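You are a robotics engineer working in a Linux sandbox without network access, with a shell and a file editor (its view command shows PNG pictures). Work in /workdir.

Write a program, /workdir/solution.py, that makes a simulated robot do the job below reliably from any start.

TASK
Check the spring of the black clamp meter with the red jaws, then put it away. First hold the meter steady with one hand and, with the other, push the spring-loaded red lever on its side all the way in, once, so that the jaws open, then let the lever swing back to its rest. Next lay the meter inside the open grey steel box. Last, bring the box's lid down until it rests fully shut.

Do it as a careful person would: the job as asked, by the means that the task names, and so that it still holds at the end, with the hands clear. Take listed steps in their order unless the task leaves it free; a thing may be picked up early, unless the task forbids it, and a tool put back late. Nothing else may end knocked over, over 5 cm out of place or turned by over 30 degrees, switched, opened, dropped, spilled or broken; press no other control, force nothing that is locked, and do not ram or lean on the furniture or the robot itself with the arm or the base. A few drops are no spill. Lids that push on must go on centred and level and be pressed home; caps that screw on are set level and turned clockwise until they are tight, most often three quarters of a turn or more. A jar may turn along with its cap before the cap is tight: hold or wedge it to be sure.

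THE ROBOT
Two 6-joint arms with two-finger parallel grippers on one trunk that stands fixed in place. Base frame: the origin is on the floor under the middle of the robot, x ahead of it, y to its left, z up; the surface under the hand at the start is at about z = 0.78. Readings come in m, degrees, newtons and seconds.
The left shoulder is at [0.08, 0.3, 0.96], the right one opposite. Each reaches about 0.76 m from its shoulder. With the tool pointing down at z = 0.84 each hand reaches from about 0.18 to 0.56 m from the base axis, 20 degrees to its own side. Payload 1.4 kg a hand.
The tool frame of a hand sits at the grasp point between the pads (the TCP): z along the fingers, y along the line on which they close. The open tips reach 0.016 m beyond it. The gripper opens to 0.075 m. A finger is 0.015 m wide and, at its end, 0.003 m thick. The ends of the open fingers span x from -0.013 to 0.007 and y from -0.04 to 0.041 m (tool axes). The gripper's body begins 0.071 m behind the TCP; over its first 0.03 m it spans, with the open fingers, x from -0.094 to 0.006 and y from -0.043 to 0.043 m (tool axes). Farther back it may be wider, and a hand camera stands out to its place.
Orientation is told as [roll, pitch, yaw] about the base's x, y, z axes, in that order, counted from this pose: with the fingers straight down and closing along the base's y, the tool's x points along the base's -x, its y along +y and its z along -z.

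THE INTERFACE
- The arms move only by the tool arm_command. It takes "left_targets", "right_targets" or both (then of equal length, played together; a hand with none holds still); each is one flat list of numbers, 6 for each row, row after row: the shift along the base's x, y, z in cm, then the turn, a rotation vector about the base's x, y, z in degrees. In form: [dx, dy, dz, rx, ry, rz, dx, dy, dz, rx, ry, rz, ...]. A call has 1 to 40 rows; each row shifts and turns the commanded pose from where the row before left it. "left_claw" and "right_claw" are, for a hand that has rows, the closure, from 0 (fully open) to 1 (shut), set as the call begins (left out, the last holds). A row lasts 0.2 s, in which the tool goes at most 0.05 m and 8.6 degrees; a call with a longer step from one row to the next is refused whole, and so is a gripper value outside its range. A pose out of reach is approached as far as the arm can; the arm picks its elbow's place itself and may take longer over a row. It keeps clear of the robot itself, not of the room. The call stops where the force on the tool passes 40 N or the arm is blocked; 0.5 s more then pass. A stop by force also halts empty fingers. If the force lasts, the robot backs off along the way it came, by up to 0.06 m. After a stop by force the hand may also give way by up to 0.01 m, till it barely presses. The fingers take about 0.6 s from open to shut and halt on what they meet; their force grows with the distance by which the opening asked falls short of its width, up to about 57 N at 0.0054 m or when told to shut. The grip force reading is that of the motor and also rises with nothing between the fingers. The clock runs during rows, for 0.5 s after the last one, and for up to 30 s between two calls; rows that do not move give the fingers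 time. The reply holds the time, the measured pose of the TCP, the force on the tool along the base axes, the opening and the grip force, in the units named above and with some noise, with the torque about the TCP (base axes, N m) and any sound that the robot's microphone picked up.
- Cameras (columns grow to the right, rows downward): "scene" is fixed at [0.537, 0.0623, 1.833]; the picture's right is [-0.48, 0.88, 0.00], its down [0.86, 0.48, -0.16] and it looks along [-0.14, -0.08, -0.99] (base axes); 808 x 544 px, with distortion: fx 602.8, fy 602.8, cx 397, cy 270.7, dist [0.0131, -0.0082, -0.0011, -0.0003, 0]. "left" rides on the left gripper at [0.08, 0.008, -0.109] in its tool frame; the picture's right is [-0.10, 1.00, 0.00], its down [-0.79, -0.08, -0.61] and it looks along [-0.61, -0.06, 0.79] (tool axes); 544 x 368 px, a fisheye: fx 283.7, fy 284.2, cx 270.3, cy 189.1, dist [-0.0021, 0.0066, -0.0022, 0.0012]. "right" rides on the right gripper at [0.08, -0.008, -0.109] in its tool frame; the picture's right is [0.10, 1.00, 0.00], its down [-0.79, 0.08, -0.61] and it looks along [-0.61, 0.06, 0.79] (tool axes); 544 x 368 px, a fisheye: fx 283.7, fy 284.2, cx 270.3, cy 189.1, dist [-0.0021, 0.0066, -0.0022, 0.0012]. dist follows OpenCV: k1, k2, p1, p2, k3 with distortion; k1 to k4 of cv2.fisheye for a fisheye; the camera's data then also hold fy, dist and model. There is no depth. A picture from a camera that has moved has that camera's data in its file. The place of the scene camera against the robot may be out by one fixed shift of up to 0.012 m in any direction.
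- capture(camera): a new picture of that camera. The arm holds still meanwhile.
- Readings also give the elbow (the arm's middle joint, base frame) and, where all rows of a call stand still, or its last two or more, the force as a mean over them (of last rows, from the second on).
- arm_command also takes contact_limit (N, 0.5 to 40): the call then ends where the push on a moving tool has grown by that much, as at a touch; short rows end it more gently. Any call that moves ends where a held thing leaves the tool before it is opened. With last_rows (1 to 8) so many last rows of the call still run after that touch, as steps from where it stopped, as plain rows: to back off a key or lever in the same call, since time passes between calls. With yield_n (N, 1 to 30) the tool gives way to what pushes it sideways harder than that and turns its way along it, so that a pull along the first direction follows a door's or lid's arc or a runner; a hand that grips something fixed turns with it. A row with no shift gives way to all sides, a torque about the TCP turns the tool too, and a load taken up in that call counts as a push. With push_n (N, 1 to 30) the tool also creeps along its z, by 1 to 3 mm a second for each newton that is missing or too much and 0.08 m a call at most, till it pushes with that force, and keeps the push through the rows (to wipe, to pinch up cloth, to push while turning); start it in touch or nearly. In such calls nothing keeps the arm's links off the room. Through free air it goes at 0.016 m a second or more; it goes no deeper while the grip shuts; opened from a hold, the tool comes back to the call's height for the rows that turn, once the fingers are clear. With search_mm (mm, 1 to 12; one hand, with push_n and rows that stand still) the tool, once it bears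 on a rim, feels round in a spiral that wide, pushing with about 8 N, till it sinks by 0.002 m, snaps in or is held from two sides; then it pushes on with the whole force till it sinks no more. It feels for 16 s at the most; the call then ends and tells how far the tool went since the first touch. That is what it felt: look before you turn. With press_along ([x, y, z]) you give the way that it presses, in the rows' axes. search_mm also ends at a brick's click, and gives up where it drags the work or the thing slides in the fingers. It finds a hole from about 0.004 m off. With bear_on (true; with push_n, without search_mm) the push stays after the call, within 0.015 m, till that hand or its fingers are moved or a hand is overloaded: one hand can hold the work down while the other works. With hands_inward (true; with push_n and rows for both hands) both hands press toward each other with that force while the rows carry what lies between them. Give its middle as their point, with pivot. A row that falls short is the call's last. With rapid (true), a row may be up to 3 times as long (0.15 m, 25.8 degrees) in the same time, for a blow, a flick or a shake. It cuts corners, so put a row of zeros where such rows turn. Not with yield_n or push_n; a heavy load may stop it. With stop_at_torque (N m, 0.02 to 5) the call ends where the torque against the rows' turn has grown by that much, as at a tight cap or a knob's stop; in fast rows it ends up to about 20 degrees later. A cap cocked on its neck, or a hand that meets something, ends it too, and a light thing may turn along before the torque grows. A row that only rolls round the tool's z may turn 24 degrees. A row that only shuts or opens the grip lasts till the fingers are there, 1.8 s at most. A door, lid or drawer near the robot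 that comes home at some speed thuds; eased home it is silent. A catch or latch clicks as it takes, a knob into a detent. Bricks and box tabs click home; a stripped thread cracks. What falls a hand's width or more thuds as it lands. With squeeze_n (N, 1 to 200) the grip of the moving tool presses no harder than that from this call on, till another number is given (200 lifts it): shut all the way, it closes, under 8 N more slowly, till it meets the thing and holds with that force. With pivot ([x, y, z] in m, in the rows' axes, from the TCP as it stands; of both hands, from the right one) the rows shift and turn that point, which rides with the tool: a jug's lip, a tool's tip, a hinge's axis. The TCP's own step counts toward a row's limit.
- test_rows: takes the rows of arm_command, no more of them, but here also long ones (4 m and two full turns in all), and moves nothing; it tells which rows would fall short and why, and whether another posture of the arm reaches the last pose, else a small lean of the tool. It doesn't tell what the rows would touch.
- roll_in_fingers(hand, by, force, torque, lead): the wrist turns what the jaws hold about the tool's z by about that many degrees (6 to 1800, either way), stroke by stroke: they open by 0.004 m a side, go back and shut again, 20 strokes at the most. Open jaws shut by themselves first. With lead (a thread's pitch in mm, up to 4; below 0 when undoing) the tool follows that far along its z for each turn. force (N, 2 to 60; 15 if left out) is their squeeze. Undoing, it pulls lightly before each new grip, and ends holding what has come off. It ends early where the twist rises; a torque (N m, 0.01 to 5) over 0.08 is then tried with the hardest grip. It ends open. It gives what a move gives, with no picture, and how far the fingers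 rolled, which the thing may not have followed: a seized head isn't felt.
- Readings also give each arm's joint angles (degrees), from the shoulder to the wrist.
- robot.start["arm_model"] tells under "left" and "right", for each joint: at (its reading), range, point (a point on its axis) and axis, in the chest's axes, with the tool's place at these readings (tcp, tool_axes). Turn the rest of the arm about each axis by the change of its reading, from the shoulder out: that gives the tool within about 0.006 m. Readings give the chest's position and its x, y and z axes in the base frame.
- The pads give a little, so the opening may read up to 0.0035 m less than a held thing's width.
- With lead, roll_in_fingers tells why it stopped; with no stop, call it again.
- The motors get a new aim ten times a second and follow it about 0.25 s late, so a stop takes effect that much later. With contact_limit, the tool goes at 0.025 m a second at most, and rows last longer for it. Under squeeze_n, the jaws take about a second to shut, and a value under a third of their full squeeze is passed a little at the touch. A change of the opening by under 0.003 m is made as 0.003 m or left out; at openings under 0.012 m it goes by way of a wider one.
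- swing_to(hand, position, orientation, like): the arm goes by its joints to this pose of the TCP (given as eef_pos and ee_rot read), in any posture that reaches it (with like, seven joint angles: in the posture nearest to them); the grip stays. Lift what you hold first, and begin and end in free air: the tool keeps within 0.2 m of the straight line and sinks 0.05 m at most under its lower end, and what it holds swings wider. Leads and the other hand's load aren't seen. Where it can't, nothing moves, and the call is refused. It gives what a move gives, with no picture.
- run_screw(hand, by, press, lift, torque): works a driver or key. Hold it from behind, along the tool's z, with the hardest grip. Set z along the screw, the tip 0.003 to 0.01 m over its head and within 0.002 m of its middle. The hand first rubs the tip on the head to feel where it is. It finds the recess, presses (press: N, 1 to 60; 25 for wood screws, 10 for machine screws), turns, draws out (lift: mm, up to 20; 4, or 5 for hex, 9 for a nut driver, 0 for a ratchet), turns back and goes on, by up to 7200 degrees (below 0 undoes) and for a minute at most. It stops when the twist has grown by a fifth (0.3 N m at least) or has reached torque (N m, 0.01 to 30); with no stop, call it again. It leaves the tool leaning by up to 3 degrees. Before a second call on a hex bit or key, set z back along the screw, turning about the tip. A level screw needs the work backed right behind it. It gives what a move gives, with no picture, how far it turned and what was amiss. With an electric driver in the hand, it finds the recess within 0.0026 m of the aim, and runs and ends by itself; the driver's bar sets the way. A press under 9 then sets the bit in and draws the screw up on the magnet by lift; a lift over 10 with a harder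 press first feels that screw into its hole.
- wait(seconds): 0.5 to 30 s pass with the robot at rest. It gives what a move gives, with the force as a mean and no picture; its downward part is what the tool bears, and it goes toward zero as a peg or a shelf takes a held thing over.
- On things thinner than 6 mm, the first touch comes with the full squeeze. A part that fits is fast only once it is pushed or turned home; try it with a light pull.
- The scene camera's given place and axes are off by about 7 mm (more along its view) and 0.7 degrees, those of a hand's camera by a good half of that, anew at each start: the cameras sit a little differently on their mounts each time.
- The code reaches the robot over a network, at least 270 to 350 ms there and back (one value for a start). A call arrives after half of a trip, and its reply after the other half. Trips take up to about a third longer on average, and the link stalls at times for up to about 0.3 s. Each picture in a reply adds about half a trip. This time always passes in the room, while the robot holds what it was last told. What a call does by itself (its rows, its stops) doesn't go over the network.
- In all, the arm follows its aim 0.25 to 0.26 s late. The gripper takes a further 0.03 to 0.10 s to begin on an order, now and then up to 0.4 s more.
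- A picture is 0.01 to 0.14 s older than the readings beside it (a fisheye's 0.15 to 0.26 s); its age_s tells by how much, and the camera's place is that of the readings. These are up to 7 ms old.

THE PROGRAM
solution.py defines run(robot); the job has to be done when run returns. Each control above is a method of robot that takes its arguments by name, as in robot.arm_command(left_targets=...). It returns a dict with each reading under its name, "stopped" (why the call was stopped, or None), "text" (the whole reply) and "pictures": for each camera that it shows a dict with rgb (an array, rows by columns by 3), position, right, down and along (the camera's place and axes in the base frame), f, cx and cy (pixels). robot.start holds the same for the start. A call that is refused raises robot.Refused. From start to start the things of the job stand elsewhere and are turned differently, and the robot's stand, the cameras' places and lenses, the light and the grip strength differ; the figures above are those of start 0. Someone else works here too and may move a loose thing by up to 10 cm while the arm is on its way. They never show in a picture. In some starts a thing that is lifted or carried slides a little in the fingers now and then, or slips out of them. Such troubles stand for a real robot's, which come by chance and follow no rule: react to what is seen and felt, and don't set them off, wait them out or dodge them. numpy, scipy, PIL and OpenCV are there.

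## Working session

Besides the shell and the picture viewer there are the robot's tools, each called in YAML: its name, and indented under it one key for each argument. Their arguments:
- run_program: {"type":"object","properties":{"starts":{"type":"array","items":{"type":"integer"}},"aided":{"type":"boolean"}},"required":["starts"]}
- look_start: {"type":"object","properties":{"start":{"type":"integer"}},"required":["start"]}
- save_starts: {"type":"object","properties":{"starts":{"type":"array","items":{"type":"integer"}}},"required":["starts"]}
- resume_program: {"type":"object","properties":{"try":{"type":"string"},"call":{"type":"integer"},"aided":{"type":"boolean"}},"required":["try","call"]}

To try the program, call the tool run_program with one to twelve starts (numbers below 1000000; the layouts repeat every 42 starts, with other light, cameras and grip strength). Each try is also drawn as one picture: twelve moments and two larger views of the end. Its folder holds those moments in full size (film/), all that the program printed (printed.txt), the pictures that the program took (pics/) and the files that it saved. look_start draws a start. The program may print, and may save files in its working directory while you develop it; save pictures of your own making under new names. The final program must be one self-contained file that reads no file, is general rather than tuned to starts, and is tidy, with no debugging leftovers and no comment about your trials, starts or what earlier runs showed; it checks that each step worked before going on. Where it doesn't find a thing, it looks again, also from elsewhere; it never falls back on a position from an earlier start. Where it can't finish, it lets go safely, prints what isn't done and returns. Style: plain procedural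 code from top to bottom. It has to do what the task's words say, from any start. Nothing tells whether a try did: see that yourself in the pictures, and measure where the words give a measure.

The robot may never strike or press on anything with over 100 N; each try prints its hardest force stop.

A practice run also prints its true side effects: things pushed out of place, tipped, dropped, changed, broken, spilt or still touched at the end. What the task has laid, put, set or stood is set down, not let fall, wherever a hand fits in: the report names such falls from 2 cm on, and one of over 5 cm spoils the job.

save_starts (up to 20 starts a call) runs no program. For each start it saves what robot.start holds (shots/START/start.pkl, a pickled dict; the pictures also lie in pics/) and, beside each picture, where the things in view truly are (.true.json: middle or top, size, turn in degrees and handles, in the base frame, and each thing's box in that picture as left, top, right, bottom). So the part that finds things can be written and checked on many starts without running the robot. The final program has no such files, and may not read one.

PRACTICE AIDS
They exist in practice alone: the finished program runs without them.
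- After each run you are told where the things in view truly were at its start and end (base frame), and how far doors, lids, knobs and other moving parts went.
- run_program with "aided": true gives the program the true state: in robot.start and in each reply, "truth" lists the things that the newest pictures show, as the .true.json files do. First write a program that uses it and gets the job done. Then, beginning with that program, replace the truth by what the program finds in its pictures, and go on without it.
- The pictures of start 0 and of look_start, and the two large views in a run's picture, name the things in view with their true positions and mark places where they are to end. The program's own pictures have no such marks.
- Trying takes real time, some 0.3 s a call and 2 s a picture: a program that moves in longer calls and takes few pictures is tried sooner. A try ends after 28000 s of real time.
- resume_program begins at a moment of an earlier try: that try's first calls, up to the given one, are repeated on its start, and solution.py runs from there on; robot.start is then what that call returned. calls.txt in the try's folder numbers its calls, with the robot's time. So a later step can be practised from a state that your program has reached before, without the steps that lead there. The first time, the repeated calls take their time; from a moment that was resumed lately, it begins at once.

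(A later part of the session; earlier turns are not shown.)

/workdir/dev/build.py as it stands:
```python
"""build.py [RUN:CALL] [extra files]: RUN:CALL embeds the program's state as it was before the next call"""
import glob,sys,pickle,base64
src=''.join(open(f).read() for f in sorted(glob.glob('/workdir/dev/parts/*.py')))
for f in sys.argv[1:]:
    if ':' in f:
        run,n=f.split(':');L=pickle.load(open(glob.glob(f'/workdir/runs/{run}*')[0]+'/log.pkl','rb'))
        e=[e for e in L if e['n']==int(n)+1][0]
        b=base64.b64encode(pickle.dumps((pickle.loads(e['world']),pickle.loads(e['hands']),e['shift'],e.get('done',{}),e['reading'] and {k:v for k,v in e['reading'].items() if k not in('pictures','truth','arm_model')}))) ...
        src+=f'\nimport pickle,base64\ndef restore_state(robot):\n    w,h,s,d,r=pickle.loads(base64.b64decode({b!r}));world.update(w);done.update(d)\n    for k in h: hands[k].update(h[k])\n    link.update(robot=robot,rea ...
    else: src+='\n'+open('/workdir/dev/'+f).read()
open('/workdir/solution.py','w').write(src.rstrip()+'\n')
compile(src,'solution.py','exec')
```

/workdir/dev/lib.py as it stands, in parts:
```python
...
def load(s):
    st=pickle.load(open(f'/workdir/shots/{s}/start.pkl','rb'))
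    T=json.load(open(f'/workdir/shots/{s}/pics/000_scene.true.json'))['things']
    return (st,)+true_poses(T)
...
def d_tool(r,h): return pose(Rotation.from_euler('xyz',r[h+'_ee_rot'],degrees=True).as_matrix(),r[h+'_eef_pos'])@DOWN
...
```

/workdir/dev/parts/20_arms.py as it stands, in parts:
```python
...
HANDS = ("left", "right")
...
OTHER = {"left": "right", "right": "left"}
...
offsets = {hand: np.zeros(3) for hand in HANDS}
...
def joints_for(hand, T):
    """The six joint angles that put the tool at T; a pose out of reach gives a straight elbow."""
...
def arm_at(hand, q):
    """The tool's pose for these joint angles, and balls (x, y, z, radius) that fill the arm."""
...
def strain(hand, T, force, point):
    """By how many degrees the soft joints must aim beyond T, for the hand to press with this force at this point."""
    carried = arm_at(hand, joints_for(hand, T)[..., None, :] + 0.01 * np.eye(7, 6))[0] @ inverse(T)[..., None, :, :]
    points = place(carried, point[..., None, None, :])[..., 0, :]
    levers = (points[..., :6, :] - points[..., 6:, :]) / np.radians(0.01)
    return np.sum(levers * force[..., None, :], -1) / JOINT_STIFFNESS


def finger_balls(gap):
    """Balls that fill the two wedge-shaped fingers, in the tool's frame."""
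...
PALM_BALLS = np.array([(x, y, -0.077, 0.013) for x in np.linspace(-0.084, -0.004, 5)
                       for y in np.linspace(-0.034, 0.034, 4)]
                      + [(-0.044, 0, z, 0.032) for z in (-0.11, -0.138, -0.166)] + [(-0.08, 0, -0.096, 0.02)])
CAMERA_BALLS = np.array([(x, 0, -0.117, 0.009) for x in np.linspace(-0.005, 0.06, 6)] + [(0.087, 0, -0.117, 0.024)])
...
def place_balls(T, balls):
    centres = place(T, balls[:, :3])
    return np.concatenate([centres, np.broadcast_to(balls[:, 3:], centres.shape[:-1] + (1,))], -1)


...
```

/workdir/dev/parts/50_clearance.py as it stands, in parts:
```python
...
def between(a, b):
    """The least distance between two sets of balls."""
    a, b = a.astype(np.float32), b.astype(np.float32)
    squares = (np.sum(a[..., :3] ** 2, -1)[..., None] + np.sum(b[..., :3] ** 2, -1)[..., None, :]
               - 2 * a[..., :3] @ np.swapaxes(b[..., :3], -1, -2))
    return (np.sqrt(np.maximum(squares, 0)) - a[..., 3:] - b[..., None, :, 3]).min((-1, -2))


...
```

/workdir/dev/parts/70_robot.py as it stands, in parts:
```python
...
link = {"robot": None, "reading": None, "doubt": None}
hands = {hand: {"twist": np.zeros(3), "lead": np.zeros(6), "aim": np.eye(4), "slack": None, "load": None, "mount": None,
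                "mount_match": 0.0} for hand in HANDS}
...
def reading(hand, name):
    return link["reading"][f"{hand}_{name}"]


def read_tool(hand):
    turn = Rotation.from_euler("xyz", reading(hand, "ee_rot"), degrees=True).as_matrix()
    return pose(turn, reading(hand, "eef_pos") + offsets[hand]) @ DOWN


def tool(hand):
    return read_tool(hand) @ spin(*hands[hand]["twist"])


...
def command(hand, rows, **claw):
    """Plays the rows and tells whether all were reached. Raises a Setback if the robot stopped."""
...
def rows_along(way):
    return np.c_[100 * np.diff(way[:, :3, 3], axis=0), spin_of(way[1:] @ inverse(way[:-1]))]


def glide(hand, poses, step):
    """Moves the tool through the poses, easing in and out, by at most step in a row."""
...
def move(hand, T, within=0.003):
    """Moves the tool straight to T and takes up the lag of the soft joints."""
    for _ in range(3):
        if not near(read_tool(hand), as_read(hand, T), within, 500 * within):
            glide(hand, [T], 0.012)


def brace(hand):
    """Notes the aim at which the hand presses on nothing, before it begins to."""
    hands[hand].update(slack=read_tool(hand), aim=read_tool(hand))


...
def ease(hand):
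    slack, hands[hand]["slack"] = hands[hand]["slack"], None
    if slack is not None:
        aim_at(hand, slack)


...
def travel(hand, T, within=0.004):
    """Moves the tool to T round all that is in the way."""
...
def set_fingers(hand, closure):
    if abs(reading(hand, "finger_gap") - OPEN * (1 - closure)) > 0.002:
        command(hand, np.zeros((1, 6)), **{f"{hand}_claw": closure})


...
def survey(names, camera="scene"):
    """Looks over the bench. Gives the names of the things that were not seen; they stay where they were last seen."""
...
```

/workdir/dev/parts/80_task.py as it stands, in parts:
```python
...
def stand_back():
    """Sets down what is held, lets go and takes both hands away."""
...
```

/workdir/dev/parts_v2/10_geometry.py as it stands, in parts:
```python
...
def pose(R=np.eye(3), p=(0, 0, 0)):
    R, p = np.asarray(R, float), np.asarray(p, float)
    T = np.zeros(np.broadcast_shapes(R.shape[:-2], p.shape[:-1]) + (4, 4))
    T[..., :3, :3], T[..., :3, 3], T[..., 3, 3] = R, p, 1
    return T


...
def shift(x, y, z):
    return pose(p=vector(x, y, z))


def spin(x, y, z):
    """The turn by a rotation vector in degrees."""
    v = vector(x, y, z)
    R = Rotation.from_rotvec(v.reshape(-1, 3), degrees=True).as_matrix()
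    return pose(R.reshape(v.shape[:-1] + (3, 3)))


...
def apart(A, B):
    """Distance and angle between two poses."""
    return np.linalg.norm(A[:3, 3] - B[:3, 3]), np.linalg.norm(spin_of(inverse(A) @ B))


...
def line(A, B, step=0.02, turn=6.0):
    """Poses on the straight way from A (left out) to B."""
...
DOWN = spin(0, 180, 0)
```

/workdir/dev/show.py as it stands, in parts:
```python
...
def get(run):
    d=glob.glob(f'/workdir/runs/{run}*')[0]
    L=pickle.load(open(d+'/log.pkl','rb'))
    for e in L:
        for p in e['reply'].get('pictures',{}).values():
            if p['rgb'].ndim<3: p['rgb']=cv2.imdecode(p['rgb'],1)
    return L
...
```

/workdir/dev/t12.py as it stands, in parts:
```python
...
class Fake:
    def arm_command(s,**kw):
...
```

```bash
cd /workdir/dev; cat > /workdir/solution.py <<'EOF'
import numpy as np
def run(robot):
    def go(h,rows,tag,**k):
        r=robot.arm_command(**{h+'_targets':[float(v) for v in np.ravel(rows)]},**k)
        print(tag,'t%.1f'%r['t'],(r['stopped'] or '')[:50],np.round(1000*np.array(r[h+'_eef_pos'])),r[h+'_force'],r[h+'_joint angles'],[l for l in r['text'].split('\n') if 'reach' in l or 'heard' in l])
        return r['stopped']
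    for row in ([-0.1,-0.4,0.6,-1.2,-0.6,0],[0,-0.5,0,0,0,0],[0,0,0.5,0,0,0],[-0.5,0,0,0,0,0],[0,0,0,-1,0,0]):
        r=robot.test_rows(left_targets=[float(v) for v in np.tile(row,12)])
        print(row,r['text'][:700])
EOF
```

```text
(no output)
```

resume_program:
  try: "023_start28"
  call: 91

```text
start 28: the program ran to its end; ended at 160 s after 5 calls; force stops 0; side effects: clamp meter is still touched; clamp meter jaw is still touched; picture: runs/024_start28/film.png
truly, at the start (base frame, m): clamp meter middle [0.531, -0.108, 0.795], turned -11.0 degrees; clamp meter jaw lever middle [0.571, -0.142, 0.795], turned to -0.0 degrees (shut 0.0, open 24.0); cash box top [0.615, 0.133, 0.784], turned 109.0 degrees; cash box lid middle [0.492, 0.09, 0.914], turned to 105.0 degrees (shut 0.0, open 105.0); cash box middle [0.615, 0.133, 0.806], turned 109.0 degrees; bit case latch middle [0.742, -0.411, 0.825], turned to -0.0 degrees (shut 0.0, open 100.0); inner red case latch middle [0.791, 0.426, 0.864], turned to 0.0 degrees (shut 0.0, open 110.0)
truly, at the end (base frame, m): clamp meter middle [0.443, -0.275, 0.795], turned 166.0 degrees; clamp meter jaw lever middle [0.409, -0.232, 0.795], turned to 22.9 degrees (shut 0.0, open 24.0); cash box top [0.615, 0.133, 0.784], turned 109.0 degrees; cash box lid middle [0.492, 0.09, 0.914], turned to 105.0 degrees (shut 0.0, open 105.0); bit case latch middle [0.742, -0.411, 0.825], turned to -0.0 degrees (shut 0.0, open 100.0); wooden bit case middle [0.86, -0.398, 0.804], turned -83.0 degrees; bit case lid middle [0.864, -0.397, 0.835], turned to -0.0 degrees (shut 0.0, open 100.0); cash box middle [0.615, 0.133, 0.806], turned 109.0 degrees
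truly, parts that move: clamp meter jaw lever turns from 0 (shut) to 24 (open) degrees: -0 at the start, -0 to 22.9 on the way, 22.9 at the end; cash box lid turns from 0 (shut) to 105 (open) degrees: 105 at the start, 105 to 105 on the way, 105 at the end; bit case latch turns from 0 (shut) to 100 (open) degrees: -0 at the start, -0 to -0 on the way, -0 at the end; inner red case latch turns from 0 (shut) to 110 (open) degrees: 0 at the start, 0 to 0 on the way, 0 at the end; bit case lid turns from 0 (shut) to 100 (open) degrees: -0 at the start, -0 to -0 on the way, -0 at the end
[-0.1, -0.4, 0.6, -1.2, -0.6, 0] every row is in reach
[0, -0.5, 0, 0, 0, 0] left hand would fall short: row 5, 6, 7, 8, 9, 10, 11, 12 (row 5: the arm is stretched; short by 0.004 m and 0.0 degrees; no clear posture reaches the last pose from here)
[0, 0, 0.5, 0, 0, 0] every row is in reach
[-0.5, 0, 0, 0, 0, 0] every row is in reach
[0, 0, 0, -1, 0, 0] every row is in reach
```

View /workdir/runs/024_start28/film.png

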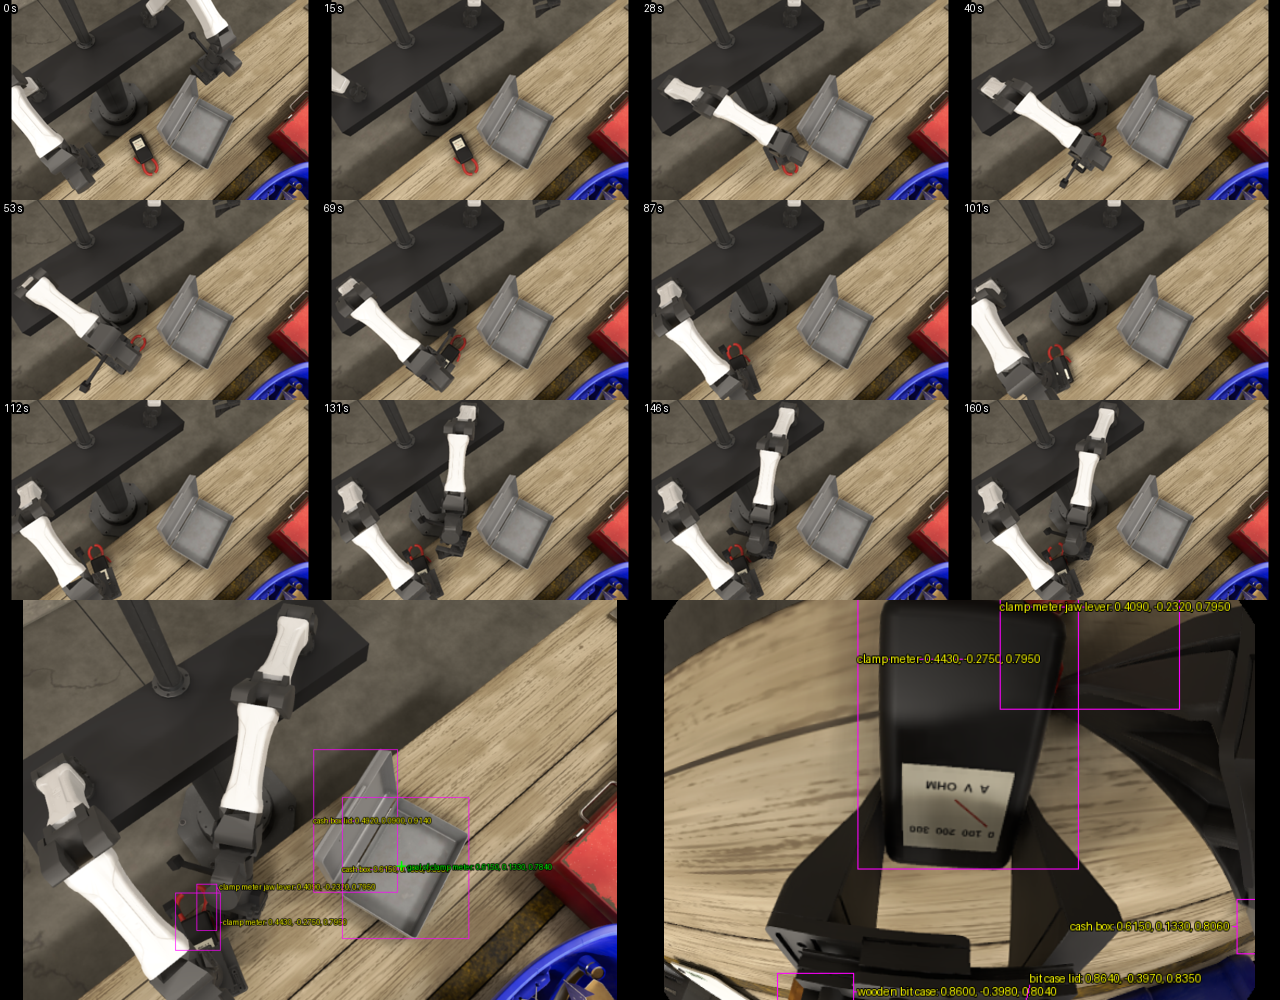

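```bash
cd /workdir/dev; cat > t31.py <<'EOF'
from show import *
np.set_printoptions(precision=0,suppress=True,linewidth=220)
rec=[]
for run in sys.argv[1:]:
    L=get(run)
    for h in HANDS: offsets[h]=np.zeros(3)
    aim={h:shift(0,0,0.004)@d_tool(L[0]['reading'],h) for h in HANDS}
    for i,e in enumerate(L):
        if e['name']!='arm_command': continue
        r=e['reply']
        h='left' if 'left_targets' in e['kw'] else 'right'
        rows=np.reshape(e['kw'][h+'_targets'],(-1,6))
        m=re.search(r'stopped in row (\d+)',r['stopped'] or '')
        sh=re.search(r"out of reach.*?row (\d+)", r["text"])
        if m: rows=rows[:int(m[1])]
        if sh and not m: rows=rows[:int(sh[1])-1]
        for row in rows:
            aim[h]=pose((spin(*row[3:])@aim[h])[:3,:3],aim[h][:3,3]+row[:3]/100)
        ref=e['reading'] if m else r
        P=[k for k in HANDS if ref[k+'_finger_gap']<0.01]
        if P and ref[OTHER[P[0]]+'_finger_gap']<0.07:
            p=P[0];o=OTHER[p]
            rec.append(dict(run=run,n=e['n'],mover=h,p=p,stop=bool(m and 'blocked' in r['stopped']),ap=aim[p],ao=aim[o],rp=d_tool(ref,p),ro=d_tool(ref,o),F=ref[p+'_force'],rows=rows))
        if r['stopped']: aim={k:d_tool(r,k) for k in HANDS}
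pickle.dump(rec,open('/workdir/view/rec.pkl','wb'))
EOF
python t31.py 019_start{0,10,16,17,28,31} 022_start{0,10,17,28} 023_start{0,17,28,3,7,16}
cat > t32.py <<'EOF'
from lib import *
rec=pickle.load(open('/workdir/view/rec.pkl','rb'));rec=[r for r in rec if r['mover']==r['p'] or not r['stop']]
np.set_printoptions(precision=0,suppress=True,linewidth=220)
def parts(h,T,gap):
    arm=arm_at(h,joints_for(h,T))[1]
    return dict(fing=place_balls(T,finger_balls(gap)),palm=place_balls(T,PALM_BALLS[:20]),body=place_balls(T,PALM_BALLS[20:]),stalk=place_balls(T,CAMERA_BALLS[:-1]),cam=place_balls(T,CAMERA_BALLS[-1:]),wrist=arm[11:],fore=arm[5:11])
stop=np.array([r['stop'] for r in rec]);out=[]
for a,b in (('ap','ao'),('ap','ro'),('rp','ro'),('rp','ao')):
    A=[parts(r['p'],r[a],0) for r in rec];B=[parts(OTHER[r['p']],r[b],0.06) for r in rec]
    for i in A[0]:
        for j in A[0]:
            g=1000*np.array([between(x[i],y[j]) for x,y in zip(A,B)])
            out.append((np.mean(g[~stop][:,None]<g[stop][None]),a,b,i,j,g[stop],np.sort(g[~stop])[:6]))
out.sort(key=lambda o:o[0])
print([r['run'][:3]+r['run'][9:] for r in rec if r['stop']],len(rec))
for o in out[:12]: print('%.3f'%o[0],*o[1:])
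EOF
python t32.py
```

```text
['01928', '0220', '02217', '02228', '02228', '0230', '02328', '02328', '02328', '0237'] 893
0.087 ap ro wrist fore [21. 47. 22. 29. 49. 32. 32. 28. 19. 45.] [18. 18. 18. 18. 18. 18.]
0.095 ap ro fing cam [-36.  -5. -24. -31. -14.  13. -19. -21. -28.   6.] [-34. -34. -32. -32. -30. -30.]
0.099 ap ro fing fore [ 90. 102.  80.  98. 119. 124. 100. 107.  89. 138.] [85. 85. 85. 85. 87. 87.]
0.100 ap ro palm fore [ 69.  81.  59.  78.  99. 101.  79.  87.  70. 118.] [63. 63. 63. 63. 66. 66.]
0.102 rp ro palm cam [ 2. 18. 12.  6. 20.  6.  6.  1.  8. 14.] [1. 1. 2. 2. 2. 2.]
0.103 ap ao wrist fore [ 3. 34.  7. 16. 37. 17. 19. 13.  3. 36.] [-15. -14. -11. -11. -10.  -8.]
0.104 ap ro fing stalk [ -8.  19. -12.   1.   8.  34.  -5.   4. -15.  25.] [-16. -16. -14. -14. -11. -11.]
0.114 rp ao body stalk [49. 53. 48. 51. 56. 39. 50. 44. 38. 38.] [25. 28. 28. 28. 30. 30.]
0.116 rp ro wrist fore [50. 82. 55. 55. 70. 57. 53. 52. 50. 67.] [50. 50. 50. 50. 51. 52.]
0.120 rp ao palm stalk [15. 14.  8.  9. 14.  7.  8.  4. -4. 11.] [-9. -7. -7. -6. -6. -5.]
0.122 rp ao fing stalk [-0. 28. 10. 15. 24. 19. 14.  7.  4. 32.] [-8. -7. -7. -6. -5. -4.]
0.122 ap ro palm cam [-15. -25.  -5. -14. -19. -10. -16. -23. -25. -20.] [-33. -33. -31. -31. -31. -31.]
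```

```bash
cd /workdir/dev; cat > t33.py <<'EOF'
from lib import *
rec=pickle.load(open('/workdir/view/rec.pkl','rb'))
np.set_printoptions(precision=1,suppress=True,linewidth=220)
for a,b in zip(rec,rec[1:]):
    if a['run']==b['run'] and b['mover']==b['p'] and b['run'][:3]!='019':
        lag=(b['ap']-b['rp'])[:3,3];d=np.linalg.norm(lag)
        if d>0.048:
            mv=(b['rp']-a['rp'])[:3,3]
            print('STOP' if b['stop'] else '    ',b['run'][:3]+b['run'][9:],b['n'],'n%d'%len(b['rows']),'lag %.0f'%(1000*d),'step %.1f'%(10*np.linalg.norm(b['rows'].sum(0)[:3])),'along %.1f'%(10*b['rows'].sum(0)[:3]@lag/d),'moved %.1f'%(1000*np.linalg.norm(mv)),'along %.1f'%(1000*mv@lag/d),'F %.0f'%np.linalg.norm(b['F']),'Falong %.0f'%(np.dot(b['F'],lag)/d))
EOF
python t33.py
```

```text
     0220 71 n3 lag 49 step 5.0 along 4.9 moved 1.4 along 1.1 F 11 Falong -7
     0220 73 n3 lag 53 step 5.5 along 5.3 moved 0.8 along 0.8 F 9 Falong -7
     0220 75 n3 lag 56 step 4.8 along 4.5 moved 2.1 along 1.8 F 6 Falong -6
     0220 77 n3 lag 59 step 4.8 along 3.9 moved 0.7 along 0.6 F 11 Falong -7
     0220 79 n3 lag 65 step 6.9 along 6.7 moved 0.7 along 0.6 F 8 Falong -8
     0220 84 n3 lag 71 step 6.9 along 6.7 moved 0.5 along 0.5 F 9 Falong -8
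STOP 0220 86 n3 lag 77 step 6.3 along 6.2 moved 0.0 along 0.0 F 9 Falong -8
     02210 77 n4 lag 52 step 6.0 along 6.0 moved 1.0 along 0.8 F 9 Falong -8
     02210 79 n4 lag 57 step 5.5 along 5.3 moved 0.3 along 0.3 F 9 Falong -9
     02210 81 n4 lag 62 step 5.7 along 5.5 moved 0.5 along 0.5 F 11 Falong -10
     02210 83 n4 lag 66 step 5.5 along 5.3 moved 1.3 along 1.2 F 14 Falong -14
     02210 85 n3 lag 69 step 5.0 along 4.9 moved 1.6 along 1.6 F 12 Falong -11
     02210 87 n3 lag 72 step 3.2 along 2.9 moved 0.4 along 0.3 F 14 Falong -14
     02217 68 n4 lag 54 step 14.6 along 14.0 moved 2.4 along 1.3 F 8 Falong -6
     02217 70 n4 lag 54 step 4.4 along -0.3 moved 0.7 along -0.3 F 11 Falong -8
     02217 72 n4 lag 65 step 12.6 along 12.3 moved 1.9 along 1.7 F 11 Falong 0
     02217 74 n4 lag 73 step 10.1 along 10.0 moved 3.4 along 2.4 F 5 Falong -3
     02217 76 n3 lag 71 step 3.6 along -0.3 moved 3.1 along 1.8 F 10 Falong -1
     02217 78 n4 lag 76 step 6.3 along 5.9 moved 1.0 along 0.7 F 9 Falong -8
     02217 80 n4 lag 79 step 6.5 along 2.8 moved 0.9 along -0.4 F 15 Falong -10
STOP 02217 85 n4 lag 86 step 7.1 along 6.8 moved 0.0 along 0.0 F 11 Falong -9
     02228 89 n3 lag 50 step 6.4 along 6.1 moved 3.5 along 2.6 F 7 Falong -0
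     02228 91 n3 lag 52 step 3.1 along 2.1 moved 1.0 along 0.3 F 14 Falong -8
STOP 02228 93 n4 lag 64 step 13.1 along 12.5 moved 0.0 along 0.0 F 11 Falong -5
     02228 155 n4 lag 49 step 6.3 along 6.2 moved 0.4 along 0.4 F 14 Falong -7
STOP 02228 157 n4 lag 56 step 7.3 along 7.1 moved 0.0 along 0.0 F 13 Falong -6
     0230 110 n1 lag 52 step 5.0 along 4.8 moved 0.8 along 0.6 F 9 Falong -7
     0230 112 n1 lag 54 step 5.2 along 5.2 moved 3.0 along 2.5 F 6 Falong -6
     0230 117 n1 lag 59 step 5.4 along 5.1 moved 1.1 along 0.8 F 11 Falong -9
     0230 119 n1 lag 63 step 5.5 along 5.3 moved 1.1 along 1.1 F 10 Falong -7
     0230 121 n1 lag 67 step 5.4 along 5.2 moved 1.0 along 0.9 F 11 Falong -10
     0230 123 n1 lag 70 step 5.6 along 5.4 moved 3.4 along 2.9 F 9 Falong -9
     0230 125 n1 lag 74 step 5.7 along 5.2 moved 0.7 along 0.4 F 17 Falong -10
     0230 127 n1 lag 79 step 5.6 along 5.5 moved 1.0 along 0.8 F 16 Falong -9
STOP 0230 132 n1 lag 85 step 5.6 along 5.4 moved 0.0 along 0.0 F 12 Falong -9
     02317 77 n1 lag 48 step 5.1 along 5.0 moved 1.6 along 1.1 F 18 Falong -8
     02317 79 n1 lag 52 step 5.4 along 5.3 moved 2.0 along 1.5 F 7 Falong -6
     02317 84 n1 lag 56 step 5.4 along 5.2 moved 1.5 along 1.3 F 7 Falong -6
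     02317 86 n1 lag 60 step 5.7 along 5.5 moved 2.0 along 1.7 F 8 Falong -7
     02317 88 n1 lag 65 step 5.6 along 5.3 moved 0.6 along 0.5 F 15 Falong -8
     02317 90 n1 lag 70 step 6.0 along 5.7 moved 0.6 along 0.6 F 16 Falong -8
     02317 92 n1 lag 75 step 5.7 along 5.5 moved 0.7 along 0.7 F 16 Falong -9
     02317 97 n1 lag 80 step 5.6 along 5.4 moved 0.4 along 0.3 F 14 Falong -9
     02317 99 n1 lag 84 step 5.3 along 5.1 moved 0.4 along 0.4 F 17 Falong -10
     02317 101 n1 lag 89 step 5.3 along 5.2 moved 0.5 along 0.5 F 13 Falong -11
     02317 103 n1 lag 94 step 5.3 along 5.2 moved 0.4 along 0.2 F 13 Falong -12
     02317 112 n1 lag 78 step 12.8 along -12.3 moved 0.4 along -0.1 F 17 Falong -10
     02317 113 n1 lag 67 step 12.8 along -12.2 moved 2.2 along -1.6 F 11 Falong -8
     02317 114 n1 lag 57 step 12.8 along -12.0 moved 2.7 along -1.8 F 7 Falong -6
     02317 115 n1 lag 48 step 12.8 along -12.0 moved 5.4 along -2.9 F 6 Falong -5
     02328 90 n1 lag 52 step 7.4 along 6.6 moved 2.8 along 1.1 F 18 Falong -10
STOP 02328 92 n1 lag 59 step 7.3 along 7.2 moved 0.0 along 0.0 F 16 Falong -9
     02328 167 n1 lag 49 step 5.2 along 4.6 moved 2.6 along 1.5 F 12 Falong -8
     02328 169 n1 lag 53 step 5.2 along 5.1 moved 1.3 along 1.2 F 13 Falong -8
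     02328 174 n1 lag 56 step 5.4 along 5.3 moved 2.6 along 1.5 F 13 Falong -8
     02328 176 n1 lag 60 step 5.5 along 5.2 moved 1.8 along 1.4 F 13 Falong -8
STOP 02328 178 n1 lag 65 step 5.8 along 5.5 moved 0.0 along 0.0 F 13 Falong -8
     02328 231 n1 lag 53 step 6.2 along 6.1 moved 0.7 along 0.5 F 10 Falong -7
     02328 236 n1 lag 57 step 5.8 along 5.7 moved 2.3 along 1.3 F 16 Falong -11
     02328 238 n1 lag 61 step 5.4 along 5.0 moved 1.2 along 0.8 F 14 Falong -10
     02328 240 n1 lag 65 step 5.3 along 5.2 moved 2.8 along 1.4 F 17 Falong -11
     02328 242 n1 lag 68 step 5.0 along 4.7 moved 2.3 along 1.3 F 18 Falong -11
     02328 244 n1 lag 72 step 5.3 along 4.9 moved 1.6 along 1.1 F 16 Falong -11
STOP 02328 249 n1 lag 76 step 5.3 along 5.0 moved 0.0 along 0.0 F 13 Falong -11
     0233 70 n1 lag 48 step 5.3 along 5.0 moved 3.7 along 2.3 F 7 Falong -5
     0233 72 n1 lag 51 step 5.2 along 4.9 moved 1.8 along 1.6 F 7 Falong -4
     0233 74 n1 lag 56 step 5.6 along 5.4 moved 1.7 along 1.3 F 6 Falong -5
     0233 79 n1 lag 60 step 5.4 along 5.3 moved 0.9 along 0.7 F 8 Falong -6
     0233 81 n1 lag 65 step 5.5 along 5.4 moved 0.8 along 0.5 F 14 Falong -9
     0233 83 n1 lag 69 step 5.4 along 5.2 moved 0.7 along 0.7 F 12 Falong -9
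     0233 85 n1 lag 73 step 5.4 along 5.2 moved 0.5 along 0.5 F 12 Falong -9
     0233 90 n1 lag 79 step 5.6 along 5.5 moved 0.3 along 0.2 F 15 Falong -10
     0233 92 n1 lag 83 step 5.5 along 5.4 moved 0.5 along 0.5 F 12 Falong -9
     0233 94 n1 lag 88 step 5.3 along 5.2 moved 0.6 along 0.5 F 17 Falong -11
     0233 96 n1 lag 93 step 5.1 along 5.1 moved 0.5 along 0.5 F 14 Falong -11
     0233 104 n1 lag 74 step 13.9 along -13.4 moved 0.5 along -0.2 F 14 Falong -5
     0233 105 n1 lag 62 step 13.9 along -13.3 moved 2.2 along -1.7 F 11 Falong -4
     0233 106 n1 lag 52 step 13.9 along -13.2 moved 4.1 along -2.8 F 4 Falong -4
     0237 67 n1 lag 50 step 5.1 along 4.8 moved 3.5 along 2.6 F 14 Falong -8
     0237 69 n1 lag 53 step 5.1 along 4.9 moved 2.0 along 1.5 F 13 Falong -8
     0237 71 n1 lag 57 step 5.3 along 5.2 moved 2.2 along 1.8 F 13 Falong -9
     0237 76 n1 lag 60 step 5.4 along 5.2 moved 2.1 along 1.8 F 8 Falong -6
     0237 78 n1 lag 65 step 5.5 along 5.3 moved 0.4 along 0.3 F 13 Falong -9
     0237 80 n1 lag 70 step 5.6 along 5.5 moved 0.7 along 0.7 F 8 Falong -7
     0237 82 n1 lag 75 step 5.6 along 5.6 moved 0.5 along 0.5 F 10 Falong -8
     0237 87 n1 lag 80 step 5.5 along 5.5 moved 0.4 along 0.2 F 9 Falong -8
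     0237 89 n1 lag 85 step 5.5 along 5.4 moved 0.5 along 0.4 F 11 Falong -9
     0237 91 n1 lag 90 step 5.5 along 5.4 moved 0.5 along 0.4 F 12 Falong -12
STOP 0237 93 n1 lag 95 step 5.4 along 5.3 moved 0.0 along 0.0 F 11 Falong -10
     02316 117 n1 lag 49 step 5.2 along 5.1 moved 0.5 along 0.5 F 13 Falong -10
     02316 119 n1 lag 54 step 5.3 along 5.2 moved 0.8 along 0.6 F 12 Falong -10
```

```bash
cd /workdir/dev; cat > t34.py <<'EOF'
from show import *
np.set_printoptions(precision=0,suppress=True,linewidth=220)
def parts(h,T,gap):
    arm=arm_at(h,joints_for(h,T))[1]
    return dict(fing=place_balls(T,finger_balls(gap)),palm=place_balls(T,PALM_BALLS[:20]),body=place_balls(T,PALM_BALLS[20:]),stalk=place_balls(T,CAMERA_BALLS[:-1]),cam=place_balls(T,CAMERA_BALLS[-1:]),wrist=arm[11:],fore=arm[5:11])
for run in sys.argv[1:]:
    L=get(run);best=None
    def flush(tag):
        global best
        if best: print(tag,run,*best[1:])
        best=None
    for e in L:
        if e['name']!='arm_command': continue
        hands.update(pickle.loads(e['hands']));link['reading']=e['reading'];offsets.update(e['shift'])
        P=[k for k in HANDS if reading(k,'finger_gap')<0.01]
        if P and reading(OTHER[P[0]],'finger_gap')<0.07:
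            p=P[0];o=OTHER[p];A=parts(p,tool(p),0);B=parts(o,tool(o),0.06)
            g=sorted((1000*between(A[i],B[j]),i,j) for i in A for j in B)
            s=g[0][0],e['n'],['%.0f %s-%s'%x for x in g[:3]]
            if e['reply']['stopped']: best=s;flush('STOP')
            elif best is None or s[0]<best[0]: best=s
        elif best and best[0]<25: flush('min ')
        else: best=None
EOF
python t34.py 019_start{0,10,16,17,28,31} 022_start{0,10,17,28} 023_start{0,17,28,3,7,16}
```

```text
min  019_start0 121 ['17 fing-fing', '27 cam-cam', '30 palm-cam']
min  019_start10 117 ['16 fing-fing', '24 palm-cam', '31 stalk-cam']
min  019_start16 69 ['11 cam-cam', '24 stalk-cam', '40 fing-fing']
STOP 019_start17 138 ['8 palm-fing', '13 cam-body', '14 fing-fing']
min  019_start17 139 ['12 palm-fing', '19 fing-fing', '19 cam-palm']
STOP 019_start28 119 ['20 palm-cam', '33 fing-fing', '34 palm-stalk']
min  019_start31 109 ['16 palm-cam', '24 cam-cam', '26 palm-stalk']
STOP 022_start0 86 ['22 fing-fing', '30 cam-cam', '34 palm-cam']
min  022_start10 92 ['17 fing-fing', '26 palm-cam', '30 stalk-cam']
STOP 022_start17 85 ['16 palm-cam', '23 cam-cam', '25 stalk-cam']
min  022_start17 89 ['25 palm-cam', '26 cam-cam', '32 stalk-cam']
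STOP 022_start28 93 ['25 palm-cam', '35 fing-fing', '38 cam-cam']
STOP 022_start28 157 ['18 fing-fing', '22 cam-cam', '34 stalk-cam']
STOP 023_start0 132 ['16 fing-fing', '17 wrist-cam', '23 palm-cam']
min  023_start0 133 ['21 fing-fing', '24 wrist-cam', '35 cam-cam']
min  023_start17 104 ['13 palm-cam', '21 palm-stalk', '22 cam-cam']
STOP 023_start28 92 ['24 palm-cam', '36 fing-fing', '39 palm-stalk']
STOP 023_start28 178 ['20 palm-cam', '31 fing-fing', '33 palm-stalk']
STOP 023_start28 249 ['18 fing-fing', '23 cam-cam', '26 palm-cam']
min  023_start28 250 ['24 fing-fing', '25 cam-cam', '33 palm-palm']
min  023_start3 97 ['16 palm-cam', '29 fing-fing', '30 palm-stalk']
STOP 023_start7 93 ['14 wrist-cam', '18 fing-fing', '25 palm-cam']
min  023_start7 94 ['19 wrist-cam', '22 fing-fing', '35 cam-cam']
min  023_start16 82 ['20 cam-cam', '32 stalk-cam', '48 palm-cam']
```

```bash
cd /workdir/dev; cat > exp12.py <<'EOF'
import numpy as np
def run(robot):
    def go(h,rows,tag,**k):
        r=robot.arm_command(**{h+'_targets':[float(v) for v in np.ravel(rows)]},**k)
        print(tag,'t%.1f'%r['t'],(r['stopped'] or '')[:50],np.round(1000*np.array(r['left_eef_pos'])),r['left_force'],np.round(1000*np.array(r['right_eef_pos'])),[l for l in r['text'].split('\n') if 'reach' in l or 'heard' in l])
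        return r['stopped']
    for k in range(3):
        if go('right',[0.5,-1.0,0,0,0,0],'away'): return
    for k in range(14):
        if go('left',[-0.2,-0.35,0.3,-0.7,-0.2,-0.3],'step%d'%k): return
EOF
cp exp12.py ../solution.py
```

```text
(no output)
```

resume_program:
  try: "023_start28"
  call: 91

```text
start 28: the program ran to its end; ended at 165 s after 6 calls; force stops 0; side effects: clamp meter is still touched; picture: runs/025_start28/film.png
truly, at the start (base frame, m): clamp meter middle [0.531, -0.108, 0.795], turned -11.0 degrees; clamp meter jaw lever middle [0.571, -0.142, 0.795], turned to -0.0 degrees (shut 0.0, open 24.0); cash box top [0.615, 0.133, 0.784], turned 109.0 degrees; cash box lid middle [0.492, 0.09, 0.914], turned to 105.0 degrees (shut 0.0, open 105.0); cash box middle [0.615, 0.133, 0.806], turned 109.0 degrees; bit case latch middle [0.742, -0.411, 0.825], turned to -0.0 degrees (shut 0.0, open 100.0); inner red case latch middle [0.791, 0.426, 0.864], turned to 0.0 degrees (shut 0.0, open 110.0)
truly, at the end (base frame, m): clamp meter middle [0.452, -0.296, 0.796], turned 167.0 degrees; clamp meter jaw lever middle [0.414, -0.26, 0.797], turned to -0.0 degrees (shut 0.0, open 24.0); cash box top [0.615, 0.133, 0.784], turned 109.0 degrees; cash box lid middle [0.492, 0.09, 0.914], turned to 105.0 degrees (shut 0.0, open 105.0); bit case latch middle [0.742, -0.411, 0.825], turned to -0.0 degrees (shut 0.0, open 100.0); wooden bit case middle [0.86, -0.398, 0.804], turned -83.0 degrees; bit case lid middle [0.864, -0.397, 0.835], turned to -0.0 degrees (shut 0.0, open 100.0); cash box middle [0.615, 0.133, 0.806], turned 109.0 degrees
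truly, parts that move: clamp meter jaw lever turns from 0 (shut) to 24 (open) degrees: -0 at the start, -0 to 22.9 on the way, -0 at the end; cash box lid turns from 0 (shut) to 105 (open) degrees: 105 at the start, 105 to 105 on the way, 105 at the end; bit case latch turns from 0 (shut) to 100 (open) degrees: -0 at the start, -0 to -0 on the way, -0 at the end; inner red case latch turns from 0 (shut) to 110 (open) degrees: 0 at the start, 0 to 0 on the way, 0 at the end; bit case lid turns from 0 (shut) to 100 (open) degrees: -0 at the start, -0 to -0 on the way, -0 at the end
away t158.8  [ 447. -248.  813.] [-6.2, 13.1, -0.1] [ 503. -289.  796.] []
away t159.9  [ 447. -248.  814.] [-5.6, 13.7, -0.7] [ 506. -297.  796.] []
away t160.9  [ 448. -250.  816.] [1.8, 2.6, -1.2] [ 507. -301.  797.] []
step0 t161.9  [ 449. -254.  816.] [3.9, -1.5, -2.1] [ 508. -303.  796.] []
step1 t162.9  [ 449. -254.  815.] [-7.2, 12.9, -0.8] [ 508. -304.  796.] []
step2 t164.4 stopped in row 1 (left hand): the arm was blocked; [ 448. -253.  811.] [-0.6, 0.7, 0.0] [ 508. -307.  798.] []
```

```bash
cd /workdir/dev; cat > exp12.py <<'EOF'
import numpy as np
def run(robot):
    def go(h,rows,tag,**k):
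        r=robot.arm_command(**{h+'_targets':[float(v) for v in np.ravel(rows)]},**k)
        print(tag,'t%.1f'%r['t'],(r['stopped'] or '')[:50],np.round(1000*np.array(r['left_eef_pos']),1),r['left_force'],r['left_joint angles'],[l for l in r['text'].split('\n') if 'reach' in l or 'heard' in l])
        return r['stopped']
    for k in range(14):
        if go('left',3*np.array([-0.25,-0.35,0.25,-0.6,-0.1,-0.3]),'step%d'%k): return
EOF
cp exp12.py ../solution.py
```

```text
(no output)
```

resume_program:
  try: "023_start28"
  call: 91

```text
start 28: the program ran to its end; ended at 162 s after 3 calls; force stops 0; side effects: clamp meter is still touched; clamp meter jaw is still touched; picture: runs/026_start28/film.png
truly, at the start (base frame, m): clamp meter middle [0.531, -0.108, 0.795], turned -11.0 degrees; clamp meter jaw lever middle [0.571, -0.142, 0.795], turned to -0.0 degrees (shut 0.0, open 24.0); cash box top [0.615, 0.133, 0.784], turned 109.0 degrees; cash box lid middle [0.492, 0.09, 0.914], turned to 105.0 degrees (shut 0.0, open 105.0); cash box middle [0.615, 0.133, 0.806], turned 109.0 degrees; bit case latch middle [0.742, -0.411, 0.825], turned to -0.0 degrees (shut 0.0, open 100.0); inner red case latch middle [0.791, 0.426, 0.864], turned to 0.0 degrees (shut 0.0, open 110.0)
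truly, at the end (base frame, m): clamp meter middle [0.443, -0.286, 0.796], turned 167.0 degrees; clamp meter jaw lever middle [0.404, -0.25, 0.795], turned to 0.6 degrees (shut 0.0, open 24.0); cash box top [0.615, 0.133, 0.784], turned 109.0 degrees; cash box lid middle [0.492, 0.09, 0.914], turned to 105.0 degrees (shut 0.0, open 105.0); bit case latch middle [0.742, -0.411, 0.825], turned to -0.0 degrees (shut 0.0, open 100.0); wooden bit case middle [0.86, -0.398, 0.804], turned -83.0 degrees; bit case lid middle [0.864, -0.397, 0.835], turned to -0.0 degrees (shut 0.0, open 100.0); cash box middle [0.615, 0.133, 0.806], turned 109.0 degrees
truly, parts that move: clamp meter jaw lever turns from 0 (shut) to 24 (open) degrees: -0 at the start, -0 to 22.9 on the way, 0.6 at the end; cash box lid turns from 0 (shut) to 105 (open) degrees: 105 at the start, 105 to 105 on the way, 105 at the end; bit case latch turns from 0 (shut) to 100 (open) degrees: -0 at the start, -0 to -0 on the way, -0 at the end; inner red case latch turns from 0 (shut) to 110 (open) degrees: 0 at the start, 0 to 0 on the way, 0 at the end; bit case lid turns from 0 (shut) to 100 (open) degrees: -0 at the start, -0 to -0 on the way, -0 at the end
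step0 t158.8  [ 446.8 -249.8  813.5] [-8.5, 18.6, 0.4] [51.6, 71.0, 0.0, 43.3, 25.9, 91.7, 87.7] []
step1 t159.9  [ 447.8 -251.4  814.4] [-2.9, 14.5, 1.1] [51.7, 71.2, 0.0, 42.8, 25.8, 92.3, 88.3] []
step2 t161.4 stopped in row 1 (left hand): the arm was blocked; [ 448.8 -247.7  810.2] [0.8, -0.3, -0.7] [51.8, 71.5, 0.0, 42.3, 27.1, 93.5, 88.6] []
```

```bash
cd /workdir/dev; cat > exp12.py <<'EOF'
import numpy as np
def run(robot):
    def go(h,rows,**k):
        return robot.arm_command(**{h+'_targets':[float(v) for v in np.ravel(rows)]},**k)
    h='right'
    go(h,np.zeros((4,6)),right_claw=1)
    r=go(h,np.tile([0,0,-1,0,0,0],(9,1)))
    for n,step in ((1,0.5),(1,0.2),(1,1.5),(4,0.15),(4,0.5),(1,0.5)):
        lag=0;out=[];t=r['t']
        while lag<13:
            before=np.array(r[h+'_eef_pos']);t=r['t']
            r=go(h,np.tile([0,0,-step,0,0,0],(n,1)));lag+=n*step
            out.append('%.1f'%(1000*np.linalg.norm(r[h+'_eef_pos']-before)))
            if r['stopped']: break
            F=r[h+'_force']
        print(n,step,'lag',round(lag,1),'dt %.1f'%(r['t']-t),F,(r['stopped'] or '')[:60],' '.join(out[-14:]))
        if not r['stopped']: r=go(h,np.tile([0,0,lag/6,0,0,0],(6,1)))
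EOF
cp exp12.py ../solution.py
```

```text
(no output)
```

run_program:
  starts: [0]
  aided: true

```text
start 0: the program ran to its end; ended at 120 s after 95 calls; force stops 6, the hardest at 41 N; side effects: none; picture: runs/027_start0/film.png
truly, at the start (base frame, m): clamp meter middle [0.496, -0.248, 0.795], turned 83.0 degrees; clamp meter jaw lever middle [0.527, -0.206, 0.795], turned to -0.0 degrees (shut 0.0, open 24.0); cash box top [0.568, 0.152, 0.784], turned 89.0 degrees; cash box lid middle [0.438, 0.155, 0.914], turned to 105.0 degrees (shut 0.0, open 105.0); cash box middle [0.568, 0.152, 0.806], turned 89.0 degrees; bit case latch middle [0.692, -0.411, 0.825], turned to -0.0 degrees (shut 0.0, open 100.0); bit case lid middle [0.814, -0.397, 0.835], turned to -0.0 degrees (shut 0.0, open 100.0); wooden bit case middle [0.81, -0.398, 0.804], turned -83.0 degrees
truly, at the end (base frame, m): clamp meter middle [0.496, -0.248, 0.795], turned 84.0 degrees; clamp meter jaw lever middle [0.527, -0.205, 0.795], turned to -0.0 degrees (shut 0.0, open 24.0); cash box top [0.568, 0.152, 0.784], turned 89.0 degrees; cash box lid middle [0.438, 0.155, 0.914], turned to 105.0 degrees (shut 0.0, open 105.0); cash box middle [0.568, 0.152, 0.806], turned 89.0 degrees; bit case latch middle [0.692, -0.411, 0.825], turned to -0.0 degrees (shut 0.0, open 100.0)
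truly, parts that move: clamp meter jaw lever turns from 0 (shut) to 24 (open) degrees: -0 at the start, -0 to -0 on the way, -0 at the end; cash box lid turns from 0 (shut) to 105 (open) degrees: 105 at the start, 105 to 105 on the way, 105 at the end; bit case latch turns from 0 (shut) to 100 (open) degrees: -0 at the start, -0 to -0 on the way, -0 at the end; bit case lid turns from 0 (shut) to 100 (open) degrees: -0 at the start, -0 to -0 on the way, -0 at the end
1 0.5 lag 8.0 dt 1.3 [-5.7, 0.3, 36.7] stopped in row 1 (right hand): the force on the tool passed  0.3 0.4 0.5 0.3 0.4 0.4 0.4 0.5 0.5 2.3 1.8 0.3 0.7 13.3
1 0.2 lag 7.0 dt 1.3 [-5.7, 1.0, 37.3] stopped in row 1 (right hand): the force on the tool passed  0.1 0.2 0.4 0.3 1.0 1.1 1.1 0.6 0.2 0.4 0.3 0.1 0.4 10.6
1 1.5 lag 7.5 dt 1.3 [-3.9, 0.0, 31.9] stopped in row 1 (right hand): the force on the tool passed  1.3 1.0 1.2 4.0 10.6
4 0.15 lag 8.4 dt 1.3 [-1.6, -0.7, 38.0] stopped in row 2 (right hand): the force on the tool passed  1.5 0.5 0.3 0.4 0.4 0.4 0.5 0.8 0.4 1.7 2.7 1.8 0.3 11.8
4 0.5 lag 10.0 dt 1.2 [1.3, 0.7, 38.0] stopped in row 2 (right hand): the force on the tool passed  2.4 1.1 1.6 5.3 12.7
1 0.5 lag 9.0 dt 1.3 [3.8, 0.6, 37.2] stopped in row 1 (right hand): the force on the tool passed  0.4 0.3 0.4 0.2 0.4 0.4 0.5 1.2 0.8 2.1 1.5 0.4 0.3 12.4
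```

```bash
cd /workdir/dev; cat > exp13.py <<'EOF'
np.set_printoptions(precision=1,suppress=True,linewidth=200)
def run(robot):
    link.update(robot=robot, reading=robot.start)
    survey(["box","meter"]);stand_back()
    h='left'
    T=pose(Rotation.from_euler('xyz',[-39.6,-2.8,37.1],degrees=True).as_matrix(),(0.42,-0.06,0.82))@DOWN
    travel(h,T);set_fingers(h,1)
    def trial(tag,F,df,rows=1,back=False):
        try:
            glide(h,[shift(0,0,0.01)@T],0.01);move(h,T);glide(h,[shift(0,0,-0.032)@T],0.005)
        except Setback as e: print(e)
        brace(h);S=strain(h,tool(h),np.array(F,float),tool(h)[:3,3]+0.016*tool(h)[:3,2]);out=[]
        for k in range(1,60):
            before=read_tool(h);A=arm_at(h,joints_for(h,hands[h]['slack'])+S*df*k)[0];lag=apart(A,before)
            try:
                command(h,rows_along(np.array([hands[h]['aim'],*line(hands[h]['aim'],A,apart(hands[h]['aim'],A)[0]/rows*1.01,30)])))
            except Setback as e:
                out.append(str(e)[40:75]);break
            d=apart(before,read_tool(h));out.append('%.1f/%.1f'%(1000*d[0],d[1]))
            if lag[0]>0.13: ease(h);break
        print(tag,'N',df*k,'lag %.0f %.1f'%(1000*lag[0],lag[1]),' '.join(out[-8:]))
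    trial('down',(0,0,-1),1)
    trial('down',(0,0,-1),0.5)
    trial('down',(0,0,-1),3)
    trial('down-y',(0,-0.4,-1),1)
    trial('down+y',(0,0.4,-1),1)
    trial('down-x',(-0.4,0,-1),1)
    trial('down rows',(0,0,-1),1,4)
EOF
python build.py exp13.py
```

```text
(no output)
```

run_program:
  starts: [0]
  aided: true

```text
start 0: the program ran to its end; ended at 324 s after 246 calls; force stops 0; side effects: none; picture: runs/028_start0/film.png
truly, at the start (base frame, m): clamp meter middle [0.496, -0.248, 0.795], turned 83.0 degrees; clamp meter jaw lever middle [0.527, -0.206, 0.795], turned to -0.0 degrees (shut 0.0, open 24.0); cash box top [0.568, 0.152, 0.784], turned 89.0 degrees; cash box lid middle [0.438, 0.155, 0.914], turned to 105.0 degrees (shut 0.0, open 105.0); cash box middle [0.568, 0.152, 0.806], turned 89.0 degrees; bit case latch middle [0.692, -0.411, 0.825], turned to -0.0 degrees (shut 0.0, open 100.0); bit case lid middle [0.814, -0.397, 0.835], turned to -0.0 degrees (shut 0.0, open 100.0); wooden bit case middle [0.81, -0.398, 0.804], turned -83.0 degrees
truly, at the end (base frame, m): clamp meter middle [0.496, -0.248, 0.795], turned 83.0 degrees; clamp meter jaw lever middle [0.527, -0.206, 0.795], turned to -0.0 degrees (shut 0.0, open 24.0); cash box top [0.578, 0.179, 0.784], turned 84.0 degrees; cash box lid middle [0.449, 0.192, 0.914], turned to 105.0 degrees (shut 0.0, open 105.0); cash box middle [0.578, 0.179, 0.806], turned 84.0 degrees; bit case latch middle [0.692, -0.411, 0.825], turned to -0.0 degrees (shut 0.0, open 100.0)
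truly, parts that move: clamp meter jaw lever turns from 0 (shut) to 24 (open) degrees: -0 at the start, -0 to -0 on the way, -0 at the end; cash box lid turns from 0 (shut) to 105 (open) degrees: 105 at the start, 104.3 to 105 on the way, 105 at the end; bit case latch turns from 0 (shut) to 100 (open) degrees: -0 at the start, -0 to -0 on the way, -0 at the end; bit case lid turns from 0 (shut) to 100 (open) degrees: -0 at the start, -0 to -0 on the way, -0 at the end
down N 19 lag 132 22.6 0.5/0.2 0.7/0.0 0.6/0.3 2.5/0.1 2.7/0.4 1.8/0.3 0.9/0.1 1.3/0.2
down N 19.0 lag 131 21.9 1.1/0.1 1.7/0.2 1.2/0.1 0.1/0.1 0.4/0.2 0.2/0.0 0.4/0.1 0.7/0.1
down N 21 lag 145 25.2 1.3/0.5 1.4/0.2 0.9/0.5 1.3/0.4 2.4/0.3 6.1/1.0 3.2/0.5
down-y N 24 lag 132 21.3 0.3/0.0 3.7/0.5 1.3/0.1 1.5/0.2 0.4/0.1 0.8/0.3 0.3/0.1 0.6/0.1
down+y N 15 lag 131 22.9 0.5/0.1 0.6/0.1 0.8/0.3 1.0/0.3 0.9/0.4 0.5/0.1 0.9/0.1 3.5/0.4
down-x N 15 lag 134 23.5 0.4/0.3 0.5/0.2 0.9/0.3 1.2/0.1 0.7/0.2 0.5/0.0 2.2/0.3 2.9/0.3
down rows N 19 lag 130 22.5 0.5/0.1 1.0/0.1 0.3/0.3 0.7/0.1 1.2/0.2 4.8/0.5 0.4/0.2 1.1/0.2
```

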